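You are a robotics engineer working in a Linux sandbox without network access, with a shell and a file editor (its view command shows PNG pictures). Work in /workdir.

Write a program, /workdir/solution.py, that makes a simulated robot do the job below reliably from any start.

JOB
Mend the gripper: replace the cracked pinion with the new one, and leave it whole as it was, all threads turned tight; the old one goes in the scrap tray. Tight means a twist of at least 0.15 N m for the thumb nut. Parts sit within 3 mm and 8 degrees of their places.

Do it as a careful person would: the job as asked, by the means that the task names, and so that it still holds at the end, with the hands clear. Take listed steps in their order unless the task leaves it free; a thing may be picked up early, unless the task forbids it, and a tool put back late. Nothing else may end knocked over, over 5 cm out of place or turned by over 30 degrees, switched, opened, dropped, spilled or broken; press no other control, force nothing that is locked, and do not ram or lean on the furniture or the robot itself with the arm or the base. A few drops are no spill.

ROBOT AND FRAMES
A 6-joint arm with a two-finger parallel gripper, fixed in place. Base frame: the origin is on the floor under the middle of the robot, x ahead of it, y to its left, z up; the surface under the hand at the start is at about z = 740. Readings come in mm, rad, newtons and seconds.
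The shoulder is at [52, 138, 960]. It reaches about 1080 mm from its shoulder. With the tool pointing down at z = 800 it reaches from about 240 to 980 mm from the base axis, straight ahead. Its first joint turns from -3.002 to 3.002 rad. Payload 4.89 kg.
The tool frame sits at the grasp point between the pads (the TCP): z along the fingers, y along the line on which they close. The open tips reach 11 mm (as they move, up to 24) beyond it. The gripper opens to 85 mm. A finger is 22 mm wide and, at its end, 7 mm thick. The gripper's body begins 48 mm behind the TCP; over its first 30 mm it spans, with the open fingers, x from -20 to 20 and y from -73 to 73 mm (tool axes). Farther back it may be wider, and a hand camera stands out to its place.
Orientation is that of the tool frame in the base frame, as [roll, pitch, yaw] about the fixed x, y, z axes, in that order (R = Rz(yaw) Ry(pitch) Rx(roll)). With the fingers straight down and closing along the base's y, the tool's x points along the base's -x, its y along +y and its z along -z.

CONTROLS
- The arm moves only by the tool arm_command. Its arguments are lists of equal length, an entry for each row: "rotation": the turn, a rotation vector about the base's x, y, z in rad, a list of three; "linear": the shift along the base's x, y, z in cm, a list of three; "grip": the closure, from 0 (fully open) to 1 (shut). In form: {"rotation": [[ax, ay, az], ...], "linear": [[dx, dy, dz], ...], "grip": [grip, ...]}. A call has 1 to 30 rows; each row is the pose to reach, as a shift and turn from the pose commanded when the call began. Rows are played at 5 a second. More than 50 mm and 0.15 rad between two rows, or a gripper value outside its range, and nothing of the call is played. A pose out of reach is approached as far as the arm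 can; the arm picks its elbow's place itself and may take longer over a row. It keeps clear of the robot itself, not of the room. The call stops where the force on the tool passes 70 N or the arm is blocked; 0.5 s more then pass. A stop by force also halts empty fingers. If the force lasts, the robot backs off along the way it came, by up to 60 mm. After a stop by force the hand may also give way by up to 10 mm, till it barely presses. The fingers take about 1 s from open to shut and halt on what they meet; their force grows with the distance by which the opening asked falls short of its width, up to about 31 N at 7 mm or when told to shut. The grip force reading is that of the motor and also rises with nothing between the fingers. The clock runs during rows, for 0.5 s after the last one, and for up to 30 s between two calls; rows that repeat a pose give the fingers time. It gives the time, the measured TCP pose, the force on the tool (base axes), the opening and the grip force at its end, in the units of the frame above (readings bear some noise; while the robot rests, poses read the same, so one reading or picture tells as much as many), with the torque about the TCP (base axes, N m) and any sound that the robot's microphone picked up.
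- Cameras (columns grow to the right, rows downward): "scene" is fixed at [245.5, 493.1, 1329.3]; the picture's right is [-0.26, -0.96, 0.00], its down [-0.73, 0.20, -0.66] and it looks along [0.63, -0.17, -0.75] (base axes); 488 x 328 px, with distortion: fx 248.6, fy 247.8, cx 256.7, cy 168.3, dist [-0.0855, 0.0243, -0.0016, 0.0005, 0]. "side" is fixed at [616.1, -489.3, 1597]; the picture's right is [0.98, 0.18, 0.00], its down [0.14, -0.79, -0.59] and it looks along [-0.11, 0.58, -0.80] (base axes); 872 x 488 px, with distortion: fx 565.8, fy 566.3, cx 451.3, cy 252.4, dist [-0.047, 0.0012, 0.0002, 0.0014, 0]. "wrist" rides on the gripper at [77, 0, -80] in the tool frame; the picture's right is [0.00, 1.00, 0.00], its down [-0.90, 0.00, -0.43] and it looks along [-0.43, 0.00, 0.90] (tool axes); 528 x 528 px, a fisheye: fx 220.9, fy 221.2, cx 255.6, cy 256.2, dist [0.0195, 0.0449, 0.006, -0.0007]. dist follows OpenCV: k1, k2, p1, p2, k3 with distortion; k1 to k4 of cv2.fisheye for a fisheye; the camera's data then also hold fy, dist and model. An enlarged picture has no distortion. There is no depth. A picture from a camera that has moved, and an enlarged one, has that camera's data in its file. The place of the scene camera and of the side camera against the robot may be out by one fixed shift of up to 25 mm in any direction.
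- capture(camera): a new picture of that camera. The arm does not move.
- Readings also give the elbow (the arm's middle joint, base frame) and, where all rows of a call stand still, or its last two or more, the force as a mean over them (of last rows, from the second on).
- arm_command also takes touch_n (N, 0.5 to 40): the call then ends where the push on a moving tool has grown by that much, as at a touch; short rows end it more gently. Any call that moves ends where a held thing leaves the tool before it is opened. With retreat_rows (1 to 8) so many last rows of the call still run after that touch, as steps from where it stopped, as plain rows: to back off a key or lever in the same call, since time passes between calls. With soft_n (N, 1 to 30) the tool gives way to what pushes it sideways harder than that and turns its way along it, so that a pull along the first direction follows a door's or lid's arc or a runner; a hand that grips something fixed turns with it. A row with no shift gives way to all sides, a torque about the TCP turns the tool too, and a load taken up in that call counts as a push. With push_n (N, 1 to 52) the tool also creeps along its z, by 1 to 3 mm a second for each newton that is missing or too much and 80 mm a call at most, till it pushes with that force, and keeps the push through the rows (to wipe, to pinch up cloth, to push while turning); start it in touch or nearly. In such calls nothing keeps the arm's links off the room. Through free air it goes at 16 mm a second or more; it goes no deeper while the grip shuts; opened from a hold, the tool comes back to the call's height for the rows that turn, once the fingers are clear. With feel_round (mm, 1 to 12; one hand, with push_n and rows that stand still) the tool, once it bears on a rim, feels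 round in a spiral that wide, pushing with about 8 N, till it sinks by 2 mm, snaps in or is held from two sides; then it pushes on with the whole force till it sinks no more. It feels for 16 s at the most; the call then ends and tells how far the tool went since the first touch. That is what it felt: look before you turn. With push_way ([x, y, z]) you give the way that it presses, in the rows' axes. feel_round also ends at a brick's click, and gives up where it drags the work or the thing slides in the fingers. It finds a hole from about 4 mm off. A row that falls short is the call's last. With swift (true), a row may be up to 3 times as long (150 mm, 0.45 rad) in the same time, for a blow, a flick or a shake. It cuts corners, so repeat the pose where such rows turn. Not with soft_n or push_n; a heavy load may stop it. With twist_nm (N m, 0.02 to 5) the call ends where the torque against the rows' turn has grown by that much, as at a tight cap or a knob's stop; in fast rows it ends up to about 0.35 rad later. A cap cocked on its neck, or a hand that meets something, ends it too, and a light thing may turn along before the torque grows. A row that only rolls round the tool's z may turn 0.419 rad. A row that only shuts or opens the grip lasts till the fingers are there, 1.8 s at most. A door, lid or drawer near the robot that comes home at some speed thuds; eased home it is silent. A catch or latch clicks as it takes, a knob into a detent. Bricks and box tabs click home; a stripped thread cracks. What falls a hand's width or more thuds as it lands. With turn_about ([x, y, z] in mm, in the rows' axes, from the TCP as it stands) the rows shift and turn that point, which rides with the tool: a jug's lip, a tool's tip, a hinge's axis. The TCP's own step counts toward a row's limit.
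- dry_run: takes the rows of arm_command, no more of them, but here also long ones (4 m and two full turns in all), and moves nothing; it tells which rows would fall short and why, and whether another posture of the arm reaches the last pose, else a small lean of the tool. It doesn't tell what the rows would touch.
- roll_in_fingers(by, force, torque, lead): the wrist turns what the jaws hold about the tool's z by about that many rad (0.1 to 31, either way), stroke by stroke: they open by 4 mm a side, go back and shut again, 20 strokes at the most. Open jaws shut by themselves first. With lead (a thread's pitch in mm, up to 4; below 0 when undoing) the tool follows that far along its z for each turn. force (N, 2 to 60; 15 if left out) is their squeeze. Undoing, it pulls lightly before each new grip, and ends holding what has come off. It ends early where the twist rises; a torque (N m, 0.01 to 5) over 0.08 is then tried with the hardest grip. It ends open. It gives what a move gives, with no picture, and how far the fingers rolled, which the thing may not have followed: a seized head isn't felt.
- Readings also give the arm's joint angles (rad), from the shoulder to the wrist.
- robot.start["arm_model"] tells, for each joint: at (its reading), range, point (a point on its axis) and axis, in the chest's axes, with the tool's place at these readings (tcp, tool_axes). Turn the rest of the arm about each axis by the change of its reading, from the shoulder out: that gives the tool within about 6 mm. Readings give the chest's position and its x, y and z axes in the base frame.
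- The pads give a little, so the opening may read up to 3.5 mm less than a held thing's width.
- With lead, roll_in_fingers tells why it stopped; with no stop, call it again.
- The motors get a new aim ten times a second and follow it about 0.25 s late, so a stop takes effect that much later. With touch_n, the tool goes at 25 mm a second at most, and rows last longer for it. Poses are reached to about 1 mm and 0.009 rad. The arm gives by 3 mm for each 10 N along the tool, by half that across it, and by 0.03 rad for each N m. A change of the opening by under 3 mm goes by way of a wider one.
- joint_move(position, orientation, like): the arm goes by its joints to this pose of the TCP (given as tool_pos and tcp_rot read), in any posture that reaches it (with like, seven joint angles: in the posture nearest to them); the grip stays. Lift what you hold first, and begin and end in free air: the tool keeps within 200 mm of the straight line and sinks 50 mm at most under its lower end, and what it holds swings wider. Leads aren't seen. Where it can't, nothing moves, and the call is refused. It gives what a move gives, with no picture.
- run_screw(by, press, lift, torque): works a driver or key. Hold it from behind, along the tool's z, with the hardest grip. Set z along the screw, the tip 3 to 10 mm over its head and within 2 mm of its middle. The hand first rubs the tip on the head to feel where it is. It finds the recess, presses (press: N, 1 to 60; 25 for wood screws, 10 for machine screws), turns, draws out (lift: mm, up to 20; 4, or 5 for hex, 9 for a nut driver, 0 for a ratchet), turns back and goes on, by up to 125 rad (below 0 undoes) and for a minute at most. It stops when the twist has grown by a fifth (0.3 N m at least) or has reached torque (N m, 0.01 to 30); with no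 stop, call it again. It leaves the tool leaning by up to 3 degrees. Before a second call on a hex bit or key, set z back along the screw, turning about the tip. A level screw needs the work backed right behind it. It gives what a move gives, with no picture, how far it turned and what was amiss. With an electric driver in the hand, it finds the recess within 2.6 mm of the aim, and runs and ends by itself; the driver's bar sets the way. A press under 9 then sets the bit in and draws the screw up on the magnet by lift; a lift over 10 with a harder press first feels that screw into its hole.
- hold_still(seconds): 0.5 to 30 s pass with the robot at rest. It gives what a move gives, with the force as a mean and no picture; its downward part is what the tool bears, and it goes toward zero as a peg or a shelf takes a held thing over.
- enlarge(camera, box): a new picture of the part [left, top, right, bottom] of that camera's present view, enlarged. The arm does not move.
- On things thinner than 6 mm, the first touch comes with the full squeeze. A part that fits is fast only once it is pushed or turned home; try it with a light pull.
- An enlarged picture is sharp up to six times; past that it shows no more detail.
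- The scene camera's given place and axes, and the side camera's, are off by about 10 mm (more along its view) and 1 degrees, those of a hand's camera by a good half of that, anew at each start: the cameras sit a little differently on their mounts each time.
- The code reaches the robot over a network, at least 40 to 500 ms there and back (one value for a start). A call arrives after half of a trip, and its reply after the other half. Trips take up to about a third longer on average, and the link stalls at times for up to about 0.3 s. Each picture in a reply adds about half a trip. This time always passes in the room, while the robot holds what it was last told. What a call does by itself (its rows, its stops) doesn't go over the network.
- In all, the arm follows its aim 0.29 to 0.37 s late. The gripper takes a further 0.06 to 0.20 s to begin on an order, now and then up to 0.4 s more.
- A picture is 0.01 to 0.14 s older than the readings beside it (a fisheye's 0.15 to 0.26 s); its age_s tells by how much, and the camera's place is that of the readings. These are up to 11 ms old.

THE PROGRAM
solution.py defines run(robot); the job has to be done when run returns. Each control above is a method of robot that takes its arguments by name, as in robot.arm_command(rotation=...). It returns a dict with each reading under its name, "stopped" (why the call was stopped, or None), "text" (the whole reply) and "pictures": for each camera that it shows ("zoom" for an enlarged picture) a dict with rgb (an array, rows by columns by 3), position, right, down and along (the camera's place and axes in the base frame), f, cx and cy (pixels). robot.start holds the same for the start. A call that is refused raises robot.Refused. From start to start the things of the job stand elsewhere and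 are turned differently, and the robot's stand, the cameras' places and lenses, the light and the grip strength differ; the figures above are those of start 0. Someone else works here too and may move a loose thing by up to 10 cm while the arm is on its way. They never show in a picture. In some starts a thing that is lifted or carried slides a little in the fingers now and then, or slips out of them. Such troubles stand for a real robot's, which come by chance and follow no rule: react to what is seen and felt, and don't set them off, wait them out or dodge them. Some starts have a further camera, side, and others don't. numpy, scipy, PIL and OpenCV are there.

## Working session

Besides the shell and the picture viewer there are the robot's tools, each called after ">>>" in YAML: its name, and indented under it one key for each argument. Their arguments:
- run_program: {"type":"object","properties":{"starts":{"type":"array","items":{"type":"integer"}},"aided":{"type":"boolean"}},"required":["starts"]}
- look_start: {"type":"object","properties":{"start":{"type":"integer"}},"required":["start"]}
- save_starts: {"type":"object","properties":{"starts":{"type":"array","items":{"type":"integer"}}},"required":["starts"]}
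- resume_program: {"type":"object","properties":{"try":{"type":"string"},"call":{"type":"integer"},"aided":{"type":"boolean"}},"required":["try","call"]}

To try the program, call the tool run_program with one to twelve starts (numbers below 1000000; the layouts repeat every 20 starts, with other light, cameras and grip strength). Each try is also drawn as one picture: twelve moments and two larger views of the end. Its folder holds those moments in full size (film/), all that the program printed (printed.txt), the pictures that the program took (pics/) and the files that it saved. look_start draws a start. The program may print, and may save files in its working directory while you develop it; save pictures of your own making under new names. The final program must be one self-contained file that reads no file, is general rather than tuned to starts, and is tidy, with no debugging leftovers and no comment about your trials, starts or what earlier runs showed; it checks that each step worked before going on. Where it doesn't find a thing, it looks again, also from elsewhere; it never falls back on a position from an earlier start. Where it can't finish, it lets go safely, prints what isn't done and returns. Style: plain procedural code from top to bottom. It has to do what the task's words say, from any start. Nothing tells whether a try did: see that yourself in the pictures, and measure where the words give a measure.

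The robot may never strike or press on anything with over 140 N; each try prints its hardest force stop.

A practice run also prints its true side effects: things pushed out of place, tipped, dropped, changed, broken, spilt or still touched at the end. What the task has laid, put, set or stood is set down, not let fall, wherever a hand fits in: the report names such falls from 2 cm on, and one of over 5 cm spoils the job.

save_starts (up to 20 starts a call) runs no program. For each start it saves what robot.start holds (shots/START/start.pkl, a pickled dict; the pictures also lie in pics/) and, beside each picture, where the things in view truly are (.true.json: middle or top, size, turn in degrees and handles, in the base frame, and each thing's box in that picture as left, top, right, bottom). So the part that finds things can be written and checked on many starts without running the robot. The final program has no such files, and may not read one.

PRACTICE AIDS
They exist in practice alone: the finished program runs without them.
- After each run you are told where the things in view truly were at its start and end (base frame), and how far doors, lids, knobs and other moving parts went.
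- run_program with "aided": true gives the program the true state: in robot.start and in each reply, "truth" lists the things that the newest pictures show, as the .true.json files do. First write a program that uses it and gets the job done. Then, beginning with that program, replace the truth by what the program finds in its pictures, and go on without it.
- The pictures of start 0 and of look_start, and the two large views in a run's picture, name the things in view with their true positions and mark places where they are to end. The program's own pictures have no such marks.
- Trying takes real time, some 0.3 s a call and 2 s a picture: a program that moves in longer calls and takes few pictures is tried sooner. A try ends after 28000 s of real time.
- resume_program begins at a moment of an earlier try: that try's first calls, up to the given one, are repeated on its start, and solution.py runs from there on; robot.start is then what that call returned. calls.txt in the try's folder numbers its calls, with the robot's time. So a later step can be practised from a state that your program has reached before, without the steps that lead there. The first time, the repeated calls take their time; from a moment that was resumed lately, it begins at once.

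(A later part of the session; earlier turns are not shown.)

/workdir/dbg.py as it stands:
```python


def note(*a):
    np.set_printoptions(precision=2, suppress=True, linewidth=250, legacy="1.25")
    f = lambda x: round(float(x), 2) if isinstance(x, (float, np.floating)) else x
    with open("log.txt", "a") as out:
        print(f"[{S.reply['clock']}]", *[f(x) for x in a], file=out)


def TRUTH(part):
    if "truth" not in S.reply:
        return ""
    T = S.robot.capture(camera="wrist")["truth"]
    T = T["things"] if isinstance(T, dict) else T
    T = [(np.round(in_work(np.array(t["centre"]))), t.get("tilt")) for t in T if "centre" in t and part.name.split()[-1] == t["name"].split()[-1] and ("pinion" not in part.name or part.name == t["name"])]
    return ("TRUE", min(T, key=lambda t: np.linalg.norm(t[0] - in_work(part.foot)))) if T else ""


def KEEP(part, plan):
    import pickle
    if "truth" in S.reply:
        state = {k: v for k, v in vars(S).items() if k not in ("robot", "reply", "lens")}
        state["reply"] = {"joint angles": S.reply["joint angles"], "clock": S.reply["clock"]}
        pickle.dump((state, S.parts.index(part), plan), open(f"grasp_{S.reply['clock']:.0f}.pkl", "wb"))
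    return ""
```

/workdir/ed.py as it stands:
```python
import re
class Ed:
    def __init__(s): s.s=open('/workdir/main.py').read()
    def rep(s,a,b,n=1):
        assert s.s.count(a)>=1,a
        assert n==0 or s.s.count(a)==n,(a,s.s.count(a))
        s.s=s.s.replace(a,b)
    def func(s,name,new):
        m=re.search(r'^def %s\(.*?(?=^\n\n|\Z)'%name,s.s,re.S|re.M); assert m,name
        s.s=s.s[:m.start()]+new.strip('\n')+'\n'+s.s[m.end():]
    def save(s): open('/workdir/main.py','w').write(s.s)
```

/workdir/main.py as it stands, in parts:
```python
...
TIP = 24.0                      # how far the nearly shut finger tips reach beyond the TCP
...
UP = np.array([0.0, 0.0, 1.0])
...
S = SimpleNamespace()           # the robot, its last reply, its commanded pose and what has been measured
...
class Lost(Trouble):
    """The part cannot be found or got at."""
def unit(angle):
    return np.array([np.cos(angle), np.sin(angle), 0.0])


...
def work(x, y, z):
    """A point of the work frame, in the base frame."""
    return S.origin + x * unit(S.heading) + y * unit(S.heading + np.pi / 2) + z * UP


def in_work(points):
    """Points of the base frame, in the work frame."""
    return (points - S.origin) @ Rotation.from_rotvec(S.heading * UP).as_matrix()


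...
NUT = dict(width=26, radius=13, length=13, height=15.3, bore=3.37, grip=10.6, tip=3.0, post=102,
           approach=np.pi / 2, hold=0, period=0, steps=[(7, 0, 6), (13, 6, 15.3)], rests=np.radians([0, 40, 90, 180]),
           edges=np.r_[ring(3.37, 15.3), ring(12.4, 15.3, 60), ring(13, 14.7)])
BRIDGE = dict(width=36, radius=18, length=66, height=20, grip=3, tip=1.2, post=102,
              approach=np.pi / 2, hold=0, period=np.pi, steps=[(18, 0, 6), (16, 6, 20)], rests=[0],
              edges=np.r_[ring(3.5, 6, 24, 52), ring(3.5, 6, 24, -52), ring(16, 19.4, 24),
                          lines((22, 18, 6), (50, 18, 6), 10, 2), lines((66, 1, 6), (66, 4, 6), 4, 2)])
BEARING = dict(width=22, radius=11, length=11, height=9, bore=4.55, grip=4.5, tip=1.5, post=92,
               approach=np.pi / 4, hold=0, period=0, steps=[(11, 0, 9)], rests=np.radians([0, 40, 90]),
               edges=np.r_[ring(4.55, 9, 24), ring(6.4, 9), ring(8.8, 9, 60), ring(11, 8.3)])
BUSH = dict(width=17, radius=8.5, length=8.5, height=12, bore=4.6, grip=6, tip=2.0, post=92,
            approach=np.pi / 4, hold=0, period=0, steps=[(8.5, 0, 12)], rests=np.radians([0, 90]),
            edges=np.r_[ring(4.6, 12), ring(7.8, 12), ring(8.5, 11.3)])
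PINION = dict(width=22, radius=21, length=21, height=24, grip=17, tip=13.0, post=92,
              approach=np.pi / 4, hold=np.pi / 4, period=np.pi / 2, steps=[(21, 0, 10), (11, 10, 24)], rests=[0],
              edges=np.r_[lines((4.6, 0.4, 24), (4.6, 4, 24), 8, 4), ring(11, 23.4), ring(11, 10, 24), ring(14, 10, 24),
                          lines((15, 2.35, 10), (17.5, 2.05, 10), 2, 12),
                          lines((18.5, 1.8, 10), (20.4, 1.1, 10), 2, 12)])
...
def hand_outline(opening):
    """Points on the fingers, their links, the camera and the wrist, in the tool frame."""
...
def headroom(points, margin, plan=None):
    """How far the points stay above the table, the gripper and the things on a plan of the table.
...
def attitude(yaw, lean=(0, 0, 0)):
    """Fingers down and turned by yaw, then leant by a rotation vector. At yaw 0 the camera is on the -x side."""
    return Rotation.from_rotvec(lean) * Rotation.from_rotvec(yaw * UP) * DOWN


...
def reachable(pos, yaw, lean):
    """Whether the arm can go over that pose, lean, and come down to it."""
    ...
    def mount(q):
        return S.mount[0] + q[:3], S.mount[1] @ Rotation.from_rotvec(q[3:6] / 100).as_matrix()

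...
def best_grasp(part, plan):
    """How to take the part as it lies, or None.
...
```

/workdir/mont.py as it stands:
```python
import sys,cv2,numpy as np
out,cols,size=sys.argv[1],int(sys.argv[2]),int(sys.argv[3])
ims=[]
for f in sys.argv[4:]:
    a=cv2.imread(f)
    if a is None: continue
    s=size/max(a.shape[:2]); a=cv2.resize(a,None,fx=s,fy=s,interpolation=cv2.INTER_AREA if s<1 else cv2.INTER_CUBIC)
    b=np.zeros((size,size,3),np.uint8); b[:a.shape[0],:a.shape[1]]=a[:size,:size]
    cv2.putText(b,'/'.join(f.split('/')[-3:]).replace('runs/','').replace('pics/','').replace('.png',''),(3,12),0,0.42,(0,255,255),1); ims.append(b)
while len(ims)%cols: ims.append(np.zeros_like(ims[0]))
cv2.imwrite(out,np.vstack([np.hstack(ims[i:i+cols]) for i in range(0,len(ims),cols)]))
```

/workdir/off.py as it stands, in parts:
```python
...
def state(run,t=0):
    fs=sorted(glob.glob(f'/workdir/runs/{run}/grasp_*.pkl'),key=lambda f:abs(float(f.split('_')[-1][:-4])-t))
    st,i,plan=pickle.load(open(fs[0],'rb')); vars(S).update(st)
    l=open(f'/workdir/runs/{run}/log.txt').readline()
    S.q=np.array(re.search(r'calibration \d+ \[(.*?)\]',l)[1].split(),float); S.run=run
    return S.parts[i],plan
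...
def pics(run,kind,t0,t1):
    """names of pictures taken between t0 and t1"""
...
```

```bash
cd /workdir; nproc; cat > t.py <<'E'
from off import *
run="030_start19"
state(run,350)
z=[pics(run,'zoom',a,b)[-1][1] for a,b in ((335,343),(415,421))]
run2="030_start14"; state(run2,336)
out=[f"runs/{run}/pics/{n}.png" for n in z]+[f"runs/{run2}/pics/{pics(run2,'zoom',320,336)[-1][1]}.png"]
import subprocess
subprocess.run(["python","mont.py","pics/m1.png","3","460"]+out)
E
python t.py
```

```text
2
```

View /workdir/pics/m1.png

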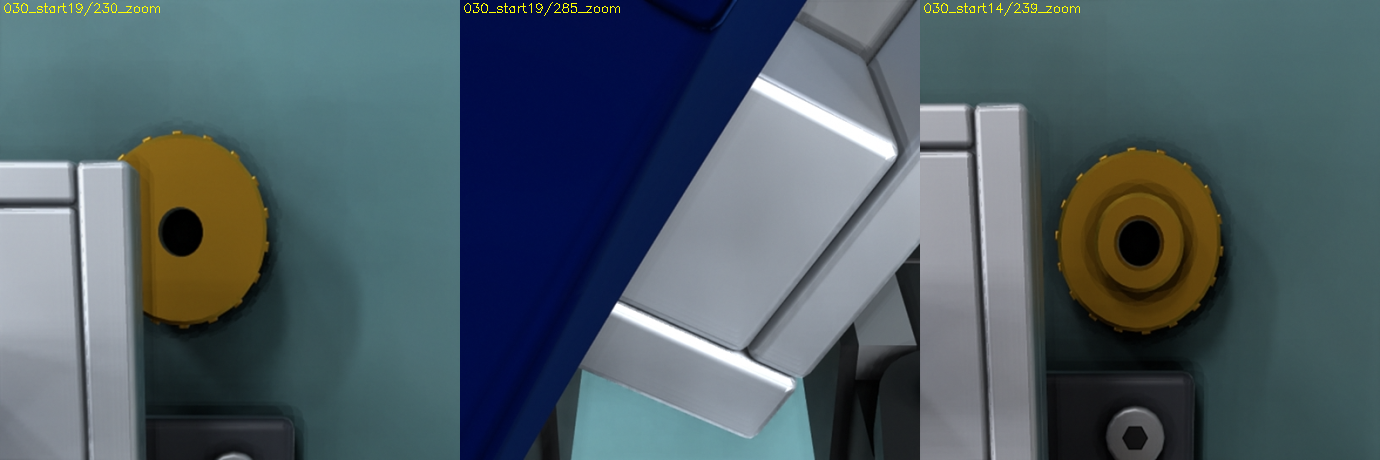

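```bash
cd /workdir; cat > edit7.py <<'E'
from ed import Ed
e=Ed()
e.rep("(-55, 90, 0, 17, -82)","(-55, 90, 0, 17, -76)")
e.rep('''def off_part(part, points, yaw=0.0):''','''def spine(part):
    """Points along the middle of the part's underside, where it lies."""
    return part.foot + np.linspace(-1, 1, 9)[:, None] * (part.length - part.radius) * unit(part.yaw)


def off_part(part, points, yaw=0.0):''')
e.func('way_out','''
def way_out(part, plan, grasp):
    """A level shift that takes the hand and the part from that grasp to where they have room all round, or None."""
    rot = attitude(grasp.yaw, grasp.lean * unit(grasp.yaw + np.pi / 2))
    hand = grasp.pos + 3 * UP + rot.apply(hand_outline(grasp.opening))
    ways = [way for way in map(unit, np.arange(16) * np.pi / 8)
            if headroom(spine(part) + 3 * UP + 45 * way, part.radius + 3, plan) > 0
            and all(headroom(hand + far * way, far / 3, plan) > 0 for far in (3, 6, 12, 24, 34, 45))]
    return 45 * max(ways, key=lambda way: way @ np.sum(ways, 0)) if ways else None


def under_housing(part):
    """Whether the gripper is in the way of lifting the part from the table."""
    return in_work(part.foot)[2] < 2 and headroom(spine(part) + part.height * UP, part.radius + 1) < 0


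def is_plain(part, grasp):
    """Whether the grasp takes the part upright from the table, squarely, with room to spare and in the camera's sight."""
    sight = np.linspace(grasp.pos + attitude(grasp.yaw).apply(S.mount[0]), part.foot + part.height * UP, 30)
    return (in_work(part.foot)[2] < 2 and not (part.tilt or grasp.lean or grasp.aside or under_housing(part))
            and grasp.margin >= 4 and np.isclose(grasp.depth, part.grip - part.tip) and headroom(sight, part.radius) > 0)
''')
e.rep('''        for depth in (3, 1.5, 0, -1) if grasp.lean or part.tilt else (part.grip - part.tip,):
            grasp.pos = middle + grasp.aside * unit(grasp.yaw) + rot.apply((depth - TIP) * UP)
            if (grasp.yaw, grasp.lean) not in barred and headroom(grasp.pos + hand, grasp.margin, plan) > 0.5:
                if reachable(grasp.pos, grasp.yaw, lean):
                    return grasp
''','''        for grasp.depth in (3, 1.5, 0, -1) if grasp.lean or part.tilt else (part.grip - part.tip,):
            grasp.pos = middle + grasp.aside * unit(grasp.yaw) + rot.apply((grasp.depth - TIP) * UP)
            if (grasp.yaw, grasp.lean) not in barred and headroom(grasp.pos + hand, grasp.margin, plan) > 0.5:
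                if reachable(grasp.pos, grasp.yaw, lean):
                    return grasp
''')
e.rep('''    With a scant hold, a part that lies low is only drawn out a little way.
    """
    scant = (grasp.aside or grasp.margin < 4) and in_work(part.foot)[2] < 10
    shift = way_out(part, plan, grasp) if scant else None
''','''    From under the housing, or with a scant hold low down, it is only drawn out a little way.
    """
    scant = (grasp.aside or grasp.margin < 4) and in_work(part.foot)[2] < 10
    shift = way_out(part, plan, grasp) if scant or under_housing(part) else None
    if shift is None and under_housing(part):
        raise Lost(f"the {part.name} cannot be drawn out from under the housing")
''')
e.rep('''        upright_on_table = not part.tilt and in_work(part.foot)[2] < 2
        if upright_on_table and len(crowd) == 1 and grasp.margin >= 4 and not (grasp.lean or grasp.aside):
''','''        if len(crowd) == 1 and is_plain(part, grasp):
''')
e.rep("(0, -105), (-178, 62), (170, -5), (-115, 75), (62, -108)","(0, -110), (-265, 60), (215, -15), (-205, 65), (150, -120)")
e.save()
E
python edit7.py; cat > pmap.py <<'E'
from off import *
import sys,time
M.reachable=lambda *a:True
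_,plan=state("030_start19",350)
idx,tilt=int(sys.argv[1]),np.radians(float(sys.argv[2]))
kinds=[NUT,NUT,BRIDGE,BEARING,BUSH,PINION,PINION]
for p,k in zip(S.parts,kinds): vars(p).update(k); p.seated=False
S.parts[5].seated=True
part=S.parts[idx]; part.seated=False; part.tilt=tilt; part.yaw=S.heading+np.pi/2
xs=list(range(-112,1,8))
print(part.name,sys.argv[2]); print("    "+" ".join(f"{x:4d}" for x in xs))
for y in (20,36,42,48,54,62,72,80):
    row=[]
    for x in xs:
        part.foot=work(x,y,0)
        if np.hypot(max(abs(x)-59,0),max(y-59,0))<part.radius+0.5 or (abs(x)<94.5 and y<37.5): row.append("    "); continue
        g=best_grasp(part,None)
        if not g: row.append("   X"); continue
        if is_plain(part,g): row.append("   p"); continue
        scant=(g.aside or g.margin<4) or under_housing(part)
        w=way_out(part,None,g) if scant else None
        row.append("   "+("w" if w is not None else "U" if under_housing(part) else "s" if scant else "c"))
    print(f"{y:3d}"," ".join(row),flush=True)
E
(timeout 560 python pmap.py 1 0 > /tmp/a.txt 2>&1 &) ; timeout 560 python pmap.py 3 0; sleep 20; cat /tmp/a.txt
```

```text
bearing 0
    -112 -104  -96  -88  -80  -72  -64  -56  -48  -40  -32  -24  -16   -8    0
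 20    c    w    X                                                            
 36    w    w    w                                                            
 42    w    w    w    w    X    X                                             
 48    p    w    w    w    X    X                                             
 54    p    w    c    c    w    w                                             
 62    p    c    w    c    w    w                                             
 72    p    c    c    p    w    w    w    w    w    w    w    w    w    w    w
 80    p    p    p    p    p    p    p    p    p    w    w    w    c    c    c
far thumb nut 0
    -112 -104  -96  -88  -80  -72  -64  -56  -48  -40  -32  -24  -16   -8    0
 20    c    w    X                                                            
 36    w    w    w                                                            
 42    w    w    w    w    w                                                  
 48    p    w    w    w    w                                                  
 54    c    w    c    c    c                                                  
 62    p    c    w    c    c                                                  
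 72    p    c    c    p    c    c    c                                        
 80    p    c    p    p    p    p    p    p    p    p    w    w    w    w    w
```

```bash
cd /workdir && cat mk.sh && wc -l main.py && sed -n 1,420p main.py
```

```text
#!/bin/bash
cd /workdir
if [ "$1" = final ]; then grep -v '^\s*note(' main.py > solution.py; else cat main.py dbg.py $1 > solution.py; fi
python -c "import solution" && wc -l solution.py
1289 main.py
"""Replace the cracked pinion of a rack-and-pinion gripper.

Lengths are in mm and angles in rad. The "work frame" has its origin on the table under the
pinion's shaft, x along the racks and y along the bearing bridge, away from the robot.
A part's "foot" is the middle of its underside.
"""
import itertools
from types import SimpleNamespace

import cv2
import numpy as np
from scipy.ndimage import map_coordinates
from scipy.optimize import least_squares, minimize
from scipy.spatial.transform import Rotation

TABLE_GUESS = 740.0
TIP = 24.0                      # how far the nearly shut finger tips reach beyond the TCP
WRIST = 242.0                   # how far the wrist's middle lies behind the TCP
TRAVEL, OVER = 165.0, 320.0     # the TCP's heights over the table that clear the gripper, and the leaflet
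LOW = 36.0                      # the height at which a carried part clears loose things and the tray's rim
FAR = 90.0                      # the leaflet stands beyond this y
EASY_REACH = 940.0              # farther from the base than this, the hand has to lean to put a thing down
THREAD_LEAD, THREAD_LENGTH = 1.0, 6.0
TOO_FAR = "out of reach"        # how a reply tells of a row that fell short
DOWN = Rotation.from_matrix(np.diag([-1.0, 1.0, -1.0]))
UP = np.array([0.0, 0.0, 1.0])

# The red marks in the work frame: two on the housing, then the two on the jaws.
MARKS = np.array([[-63.0, -34.35, 55.0], [63.0, 34.35, 55.0], [-63.0, -26.2, 55.0], [63.0, 26.2, 55.0]])

# What stays of the gripper, as boxes in the work frame: x, y, half length, half width, top.
BOXES = [(0, 0, 59, 59, 8), (0, 0, 94.5, 37.5, 55), (0, 0, 10, 62, 55), (0, 0, 5, 5, 92),
         (0, -52, 7, 7, 82), (0, 52, 7, 7, 82), (0, -52, 3, 3, 102), (0, 52, 3, 3, 102),
         (-62, 0, 13, 13, 108), (62, 0, 13, 13, 108)]

S = SimpleNamespace()           # the robot, its last reply, its commanded pose and what has been measured


class Trouble(Exception):
    """A step has failed."""


class Slipped(Trouble):
    """The part is no longer in the fingers."""


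class Lost(Trouble):
    """The part cannot be found or got at."""


def unit(angle):
    return np.array([np.cos(angle), np.sin(angle), 0.0])


def wrap(angle, period=2 * np.pi):
    return (angle + period / 2) % period - period / 2


def work(x, y, z):
    """A point of the work frame, in the base frame."""
    return S.origin + x * unit(S.heading) + y * unit(S.heading + np.pi / 2) + z * UP


def in_work(points):
    """Points of the base frame, in the work frame."""
    return (points - S.origin) @ Rotation.from_rotvec(S.heading * UP).as_matrix()


# ---------------------------------------------------------------- the parts

def ring(radius, z, count=40, x=0.0):
    """Edge samples round a circle: rows of a point and the edge's direction there."""
    turn = (np.arange(count) + 0.5) * 2 * np.pi / count
    cos, sin, zero = np.cos(turn), np.sin(turn), np.zeros(count)
    return np.c_[x + radius * cos, radius * sin, zero + z, -sin, cos, zero]


def lines(a, b, count, copies):
    """Edge samples along a line and its mirror image, repeated evenly round the z axis."""
    a, b = np.array(a, float), np.array(b, float)
    line = np.c_[np.linspace(a, b, count), np.tile((b - a) / np.linalg.norm(b - a), (count, 1))]
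    both = np.r_[line, line * [1, -1, 1, 1, -1, 1]].reshape(-1, 3)
    return np.concatenate([Rotation.from_rotvec(2 * np.pi * k / copies * UP).apply(both).reshape(-1, 6)
                           for k in range(copies)])


# width           between the fingers
# radius, length  the part's half extents; bore: the radius of its hole
# grip, tip       the heights over the foot of what the pads bear on, and of the finger tips
# post            the height of the shaft or stud that it goes over
# approach, hold  the hand's yaw at the seat, in the work frame, and the part's yaw in the hand
# period          the turn after which it looks the same, 0 if it is round
# steps           its cylinders as radius, bottom and top
# rests           the tilts at which it may lie after a fall
# edges           what shows of it from above
NUT = dict(width=26, radius=13, length=13, height=15.3, bore=3.37, grip=10.6, tip=3.0, post=102,
           approach=np.pi / 2, hold=0, period=0, steps=[(7, 0, 6), (13, 6, 15.3)], rests=np.radians([0, 40, 90, 180]),
           edges=np.r_[ring(3.37, 15.3), ring(12.4, 15.3, 60), ring(13, 14.7)])
BRIDGE = dict(width=36, radius=18, length=66, height=20, grip=3, tip=1.2, post=102,
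              approach=np.pi / 2, hold=0, period=np.pi, steps=[(18, 0, 6), (16, 6, 20)], rests=[0],
              edges=np.r_[ring(3.5, 6, 24, 52), ring(3.5, 6, 24, -52), ring(16, 19.4, 24),
                          lines((22, 18, 6), (50, 18, 6), 10, 2), lines((66, 1, 6), (66, 4, 6), 4, 2)])
BEARING = dict(width=22, radius=11, length=11, height=9, bore=4.55, grip=4.5, tip=1.5, post=92,
               approach=np.pi / 4, hold=0, period=0, steps=[(11, 0, 9)], rests=np.radians([0, 40, 90]),
               edges=np.r_[ring(4.55, 9, 24), ring(6.4, 9), ring(8.8, 9, 60), ring(11, 8.3)])
BUSH = dict(width=17, radius=8.5, length=8.5, height=12, bore=4.6, grip=6, tip=2.0, post=92,
            approach=np.pi / 4, hold=0, period=0, steps=[(8.5, 0, 12)], rests=np.radians([0, 90]),
            edges=np.r_[ring(4.6, 12), ring(7.8, 12), ring(8.5, 11.3)])
PINION = dict(width=22, radius=21, length=21, height=24, grip=17, tip=13.0, post=92,
              approach=np.pi / 4, hold=np.pi / 4, period=np.pi / 2, steps=[(21, 0, 10), (11, 10, 24)], rests=[0],
              edges=np.r_[lines((4.6, 0.4, 24), (4.6, 4, 24), 8, 4), ring(11, 23.4), ring(11, 10, 24), ring(14, 10, 24),
                          lines((15, 2.35, 10), (17.5, 2.05, 10), 2, 12),
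                          lines((18.5, 1.8, 10), (20.4, 1.1, 10), 2, 12)])


def new_part(name, kind, y, z, warm):
    """A part whose seat is at (0, y, z) in the work frame; warm tells brass and brown from grey and black.

    foot, yaw and tilt tell where it lies, how the hand is to take it, and how far its top leans toward
    that hand's camera; held is its pose in the fingers.
    """
    part = SimpleNamespace(name=name, seat=work(0, y, z), seated=True, lost=False, tilt=0.0, held=None,
                           bias=np.zeros(6), threaded=kind is NUT, warm=warm, **kind)
    part.foot, part.yaw = part.seat, S.heading + part.approach
    S.parts.append(part)
    return part


def grip_height(part, tilt):
    """How high the gripped stretch of the part has its middle when the part rests at that tilt."""
    return max(radius * abs(np.sin(tilt)) + (part.grip - z) * np.cos(tilt)
               for radius, *ends in part.steps for z in ends)


def resting_edges(part, tilt):
    """The edges that show from above when the part rests with its top tilted toward -x."""
    if not tilt:
        return part.edges
    edges = np.r_[ring(part.bore, 0, 24), ring(part.bore, part.height, 24)]
    for radius, low, high in part.steps:
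        flanks = lines((0, radius, low + 1), (0, radius, high - 1), int(high - low), 1)
        edges = np.r_[edges, ring(radius, low), ring(radius, high), flanks]
    turn = Rotation.from_rotvec([0, -tilt, 0])
    rays = edges[:, None, :3] + np.arange(3, 30)[:, None] * turn.inv().apply(UP)
    off, z = np.hypot(rays[..., 0], rays[..., 1]), rays[..., 2]
    hidden = np.any([(part.bore - 0.2 < off) & (off < radius + 0.2) & (low - 0.01 < z) & (z < high + 0.01)
                     for radius, low, high in part.steps], (0, 2))
    points = turn.apply(edges[~hidden, :3] - part.grip * UP) + grip_height(part, tilt) * UP
    return np.c_[points, turn.apply(edges[~hidden, 3:])]


def spine(part):
    """Points along the middle of the part's underside, where it lies."""
    return part.foot + np.linspace(-1, 1, 9)[:, None] * (part.length - part.radius) * unit(part.yaw)


def off_part(part, points, yaw=0.0):
    """How far points, counted from the part's foot, lie outside its outline."""
    along = np.clip(points @ unit(yaw), part.radius - part.length, part.length - part.radius)
    return np.linalg.norm((points - along[..., None] * unit(yaw))[..., :2], axis=-1) - part.radius


# ---------------------------------------------------------------- keeping clear

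def patch(x0, x1, y0, y1, z):
    """Points that cover a rectangle and its mirror image across the x axis."""
    x, y = np.meshgrid(*(np.linspace(a, b, int((b - a) / 5) + 2) for a, b in ((x0, x1), (y0, y1))))
    return np.c_[np.r_[x, x].ravel(), np.r_[y, -y].ravel(), np.full(2 * x.size, z)]


def hand_outline(opening):
    """Points on the fingers, their links, the camera and the wrist, in the tool frame."""
    pad = opening / 2
    return np.concatenate([patch(*slab) for slab in (
        (-11, 11, pad, pad + 7, TIP), (-11, 11, pad, pad + 13, 17), (-12, 12, pad, pad + 13, -3),
        (-14, 14, pad, pad + 31, -22), (-18, 18, 0, pad + 38, -45), (-20, 20, 0, 68, -72),
        (-55, 90, 0, 17, -76), (-38, 38, 0, 38, -100), (-55, 96, 0, 17, -115), (-38, 38, 0, 38, -180),
        (-55, 55, 0, 55, -WRIST))])


def gripper_height(points, margin):
    """How high the gripper stands under these points, or within margin of them."""
    x, y, _ = np.moveaxis(in_work(points), -1, 0)
    tops = [top * ((np.abs(x - cx) < dx + margin) & (np.abs(y - cy) < dy + margin)) for cx, cy, dx, dy, top in BOXES]
    for part in S.parts:
        if part.seated:
            off_axis = off_part(part, points - part.seat, S.heading + np.pi / 2) + part.radius
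            tops += [(in_work(part.seat)[2] + top) * (off_axis < radius + margin) for radius, _, top in part.steps]
    return np.max(tops, 0)


def headroom(points, margin, plan=None):
    """How far the points stay above the table, the gripper and the things on a plan of the table.

    A thing counts as rising steeply from its outline, as the leaflet does; before the leaflet all are low.
    """
    ground = gripper_height(points, margin)
    if plan:
        cells = ((points - plan.places[0, 0]) / plan.scale)[:, 1::-1]
        inside = map_coordinates(plan.depth, cells.T, order=1, cval=-99) + margin
        tallest = np.where(in_work(points)[:, 1] > FAR, 270, 26)
        ground = np.maximum(ground, np.minimum(12 + 2 * inside, tallest) * (inside > 0))
    return (points[:, 2] - S.origin[2] - ground).min()


def within_reach(pos, rot=DOWN):
    """The TCP place nearest to pos, and as high, that the arm easily reaches."""
    wrist = pos - rot.apply(WRIST * UP) - S.shoulder
    out = np.linalg.norm(wrist[:2])
    return pos + wrist * [1, 1, 0] * (np.clip(out, 270, 105 + np.sqrt(800 ** 2 - wrist[2] ** 2)) / out - 1)


# ---------------------------------------------------------------- moving

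def attitude(yaw, lean=(0, 0, 0)):
    """Fingers down and turned by yaw, then leant by a rotation vector. At yaw 0 the camera is on the -x side."""
    return Rotation.from_rotvec(lean) * Rotation.from_rotvec(yaw * UP) * DOWN


def tool_pose():
    return np.array(S.reply["tool_pos"], float), Rotation.from_euler("xyz", S.reply["tcp_rot"])


def neutral_yaw():
    """The yaw at which the wrist's last joint is in the middle of its range."""
    return S.reply["joint angles"][0]


def adopt_pose():
    """Take the measured pose as the commanded one."""
    S.pos, rot = tool_pose()
    axis = np.cross(-UP, rot.apply(UP))
    S.lean = axis * np.arctan2(np.linalg.norm(axis), -rot.apply(UP)[2]) / max(np.linalg.norm(axis), 1e-9)
    yaw = (Rotation.from_rotvec(-S.lean) * rot * DOWN.inv()).as_rotvec()[2]
    about = neutral_yaw() - S.reply["joint angles"][-1]
    S.yaw = about + wrap(yaw - about)


def as_command(rows):
    """Rows of (place, yaw, lean), as the robot takes them."""
    back = attitude(S.yaw, S.lean).inv()
    return dict(rotation=[(attitude(*row[1:]) * back).as_rotvec().tolist() for row in rows],
                linear=[((row[0] - S.pos) / 10).tolist() for row in rows], grip=[S.grip] * len(rows))


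def reachable(pos, yaw, lean):
    """Whether the arm can go over that pose, lean, and come down to it."""
    above = np.r_[pos[:2], S.origin[2] + TRAVEL]
    start, end = np.r_[S.pos, S.yaw, S.lean], np.r_[within_reach(above), yaw, 0, 0, 0]
    rows = [(row[:3], row[3], row[4:]) for row in np.linspace(start, end, 8)[1:]]
    rows += [(above, yaw, lean), (pos, yaw, lean)]
    return "would fall short" not in S.robot.dry_run(**as_command(rows))["text"]


def play(rows, **options):
    """Run through rows of (place, yaw, lean). Returns why the arm stopped short, or None."""
    for first in range(0, len(rows), 30):
        batch = rows[first:first + 30]
        S.reply = S.robot.arm_command(**as_command(batch), **options)
        S.pos, S.yaw, S.lean = batch[-1]
        why = S.reply["stopped"] or (TOO_FAR if TOO_FAR in S.reply["text"] else None)
        if why:
            note("stop", why, in_work(tool_pose()[0]), S.reply["grip_width"], [l for l in S.reply["text"].splitlines() if TOO_FAR in l]) if "as much as was asked" not in why else 0
            adopt_pose()
        if S.holding and (S.reply["grip_width"] < S.held_width - 5 or "left the tool" in (why or "")):
            raise Slipped(f"the {S.holding.name} slipped out of the fingers")
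        if why:
            return why
    return None


def move(pos=None, yaw=None, lean=None, width=None, step=40.0, turn=0.14, rest=0, **options):
    """Go straight to a pose and an opening; what is left out stays. Returns why it stopped short, or None."""
    shift = np.zeros(3) if pos is None else pos - S.pos
    spin = 0.0 if yaw is None else yaw - S.yaw
    tilt = np.zeros(3) if lean is None else np.array(lean, float) - S.lean
    if width is not None:
        S.grip = float(np.clip(1 - width / 85.0, 0, 1))
    count = int(max(1, np.ceil(np.linalg.norm(shift) / step), np.ceil(np.hypot(spin, np.linalg.norm(tilt)) / turn)))
    shares = np.r_[np.arange(1, count + 1) / count, np.ones(rest)]
    return play([(S.pos + s * shift, S.yaw + s * spin, S.lean + s * tilt) for s in shares], **options)


def go(*pose, or_near=False, **options):
    """A move through free air, which has to arrive, or else may end as near as the arm reaches."""
    for _ in range(2):
        why = move(*pose, **options)
        if not why or (or_near and why == TOO_FAR):
            return
    raise Trouble(f"the arm was stopped on its way: {why}")


def settle(pos, yaw=None, lean=None):
    """Go to a pose and take out what the arm falls short of it."""
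    yaw, lean = S.yaw if yaw is None else yaw, S.lean if lean is None else lean
    go(pos, yaw, lean)
    for _ in range(3):
        at, rot = tool_pose()
        if np.abs(at - pos).max() < 0.45 and (rot * attitude(yaw, lean).inv()).magnitude() < 0.007:
            return
        adopt_pose()
        S.pos, S.yaw, S.lean = 0.8 * S.pos + 0.2 * pos, 0.8 * S.yaw + 0.2 * yaw, 0.8 * S.lean + 0.2 * np.array(lean)
        go(pos, yaw, lean)


def travel(point, height=TRAVEL, yaw=None, width=None):
    """Bring the TCP so high over the point, or as near as the arm reaches; at the far side, over the leaflet."""
    yaw = S.yaw if yaw is None else yaw
    goal = np.r_[point[:2], S.origin[2] + height]
    level = max(S.pos[2], goal[2])
    if max(in_work(S.pos)[1], in_work(goal)[1]) > FAR and np.linalg.norm((goal - S.pos)[:2]) > 20:
        level = max(level, S.origin[2] + OVER)
    if level > S.pos[2] + 3:
        go(within_reach(np.r_[S.pos[:2], level]), or_near=True)
    if level > goal[2] + 3:
        go(within_reach(np.r_[goal[:2], level]), yaw, (0, 0, 0), or_near=True)
    go(within_reach(goal), yaw, (0, 0, 0), width=width, rest=2, or_near=True)


def feel_down(depth, force=4.0):
    """Lower the hand by at most depth, on past mere rubs, till it bears on something. Returns whether it does."""
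    goal, reached = S.pos - depth * UP, np.inf
    while move(goal, step=4, touch_n=force):
        note("touch", in_work(S.pos), S.reply["force"])
        if S.pos[2] > reached - 0.4:
            return True
        reached = S.pos[2]
    return False


# ---------------------------------------------------------------- pictures

def placed(picture):
    """The picture with the place that the wrist camera has now."""
    pos, rot = tool_pose()
    return dict(picture, tool=(pos, rot), position=pos + rot.apply(S.mount[0]), axes=rot.as_matrix() @ S.mount[1])


def project(view, points):
    local = (np.asarray(points, float) - view["position"]) @ view["axes"]
    if view.get("model") == "fisheye":
        off = np.maximum(np.hypot(local[..., 0], local[..., 1]), 1e-9)
        angle = np.arctan2(off, local[..., 2])
        bent = angle * (1 + sum(k * angle ** (2 * i + 2) for i, k in enumerate(view["dist"])))
        flat = local[..., :2] * (bent / off)[..., None]
    else:
        flat = local[..., :2] / np.maximum(local[..., 2:], 1e-6)
    return flat * [view["f"], view.get("fy", view["f"])] + [view["cx"], view["cy"]]


def on_plane(view, pixels, z):
    """Where pixels of an enlarged picture lie on the level plane at height z."""
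    flat = (np.asarray(pixels, float) - [view["cx"], view["cy"]]) / view["f"]
    rays = np.concatenate([flat, np.ones_like(flat[..., :1])], -1) @ view["axes"].T
    return view["position"] + rays * (z - view["position"][2]) / rays[..., 2:]


def capture():
    return placed(S.robot.capture(camera="wrist")["pictures"]["wrist"])


def enlarge(point, radius):
    """An enlarged wrist picture of what lies within radius of the point."""
    lens = placed(S.lens)
    u, v = project(lens, point)
    half = lens["f"] * np.arctan(radius / np.linalg.norm(point - lens["position"]))
    rows, columns = lens["rgb"].shape[:2]
    box = [max(u - half, 0), max(v - half, 0), min(u + half, columns), min(v + half, rows)]
    return placed(S.robot.enlarge(camera="wrist", box=[int(round(b)) for b in box])["pictures"]["zoom"])


def camera_over(point, height, yaw, lean=(0, 0, 0)):
    """The TCP place that puts the camera so high over the point, along the tool's axis."""
    return point - attitude(yaw, lean).apply(S.mount[0] + height * UP)


def plan_view(view, centre, half, scale):
    """Redraw a picture as seen from above on the level plane through centre.

    Returns the colours, which cells the camera saw past the hand, and each cell's place.
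    """
    ticks = np.arange(-half, half + scale / 2, scale)
    places = np.dstack([*np.meshgrid(ticks, ticks), np.zeros((len(ticks),) * 2)]) + centre
    pixels = project(view, places).astype(np.float32)
    colours = cv2.remap(view["rgb"], pixels[..., 0], pixels[..., 1], cv2.INTER_LINEAR).astype(np.float32)
    rows, columns = view["rgb"].shape[:2]
    local = (places - view["position"]) @ view["axes"]
    seen = (pixels > 0).all(-1) & (pixels[..., 0] < columns - 1) & (pixels[..., 1] < rows - 1)
    seen &= (local[..., 2] > 0.5 * np.linalg.norm(local, axis=-1)) & (local[..., 1] < 0.1 * local[..., 2])
    return colours, seen, places


def depth_in(cells, scale):
    """How deep each cell lies within the marked ones; below 0 outside them."""
    inside, outside = (cv2.distanceTransform(mask.astype(np.uint8), cv2.DIST_L2, 5) for mask in (cells, ~cells))
    return scale * np.clip(inside - outside, -200, 200)


def table_map(view, centre, half=330, scale=2.0):
    """A plan view that tells which cells show bare table, and which show things other than the gripper."""
    colours, seen, places = plan_view(view, centre, half, scale)
    shade = np.log(cv2.GaussianBlur(colours, (0, 0), 0.8) + 6)
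    tint = shade[..., ::2] - shade[..., 1:2]
    if S.table_tint is None:
        S.table_tint = np.median(tint[seen], 0)
    near = seen & (np.linalg.norm(tint - S.table_tint, axis=-1) < 0.18)
    usual = np.median(tint[near], 0) if near.any() else S.table_tint
    bare = seen & (np.linalg.norm(tint - usual, axis=-1) < 0.18)
    _, labels, stats, _ = cv2.connectedComponentsWithStats(bare.astype(np.uint8), connectivity=4)
    bare &= stats[labels, 4] * scale ** 2 > 3000
    rays = (view["position"] - places) / (view["position"][2] - centre[2])
    things = seen & ~bare
    for z in (7, 25, 40, 54, 68, 81, 91, 101, 107):
        things &= gripper_height(places + z * rays, 4) < z
    return SimpleNamespace(eye=view["position"], seen=seen, places=places, bare=bare, things=things,
                           warmth=shade[..., 0] - shade[..., 2], depth=depth_in(things, scale), scale=scale)


def fit_edges(view, edges, frame, guess, spans):
    """Fit a part's edges to a picture.
```

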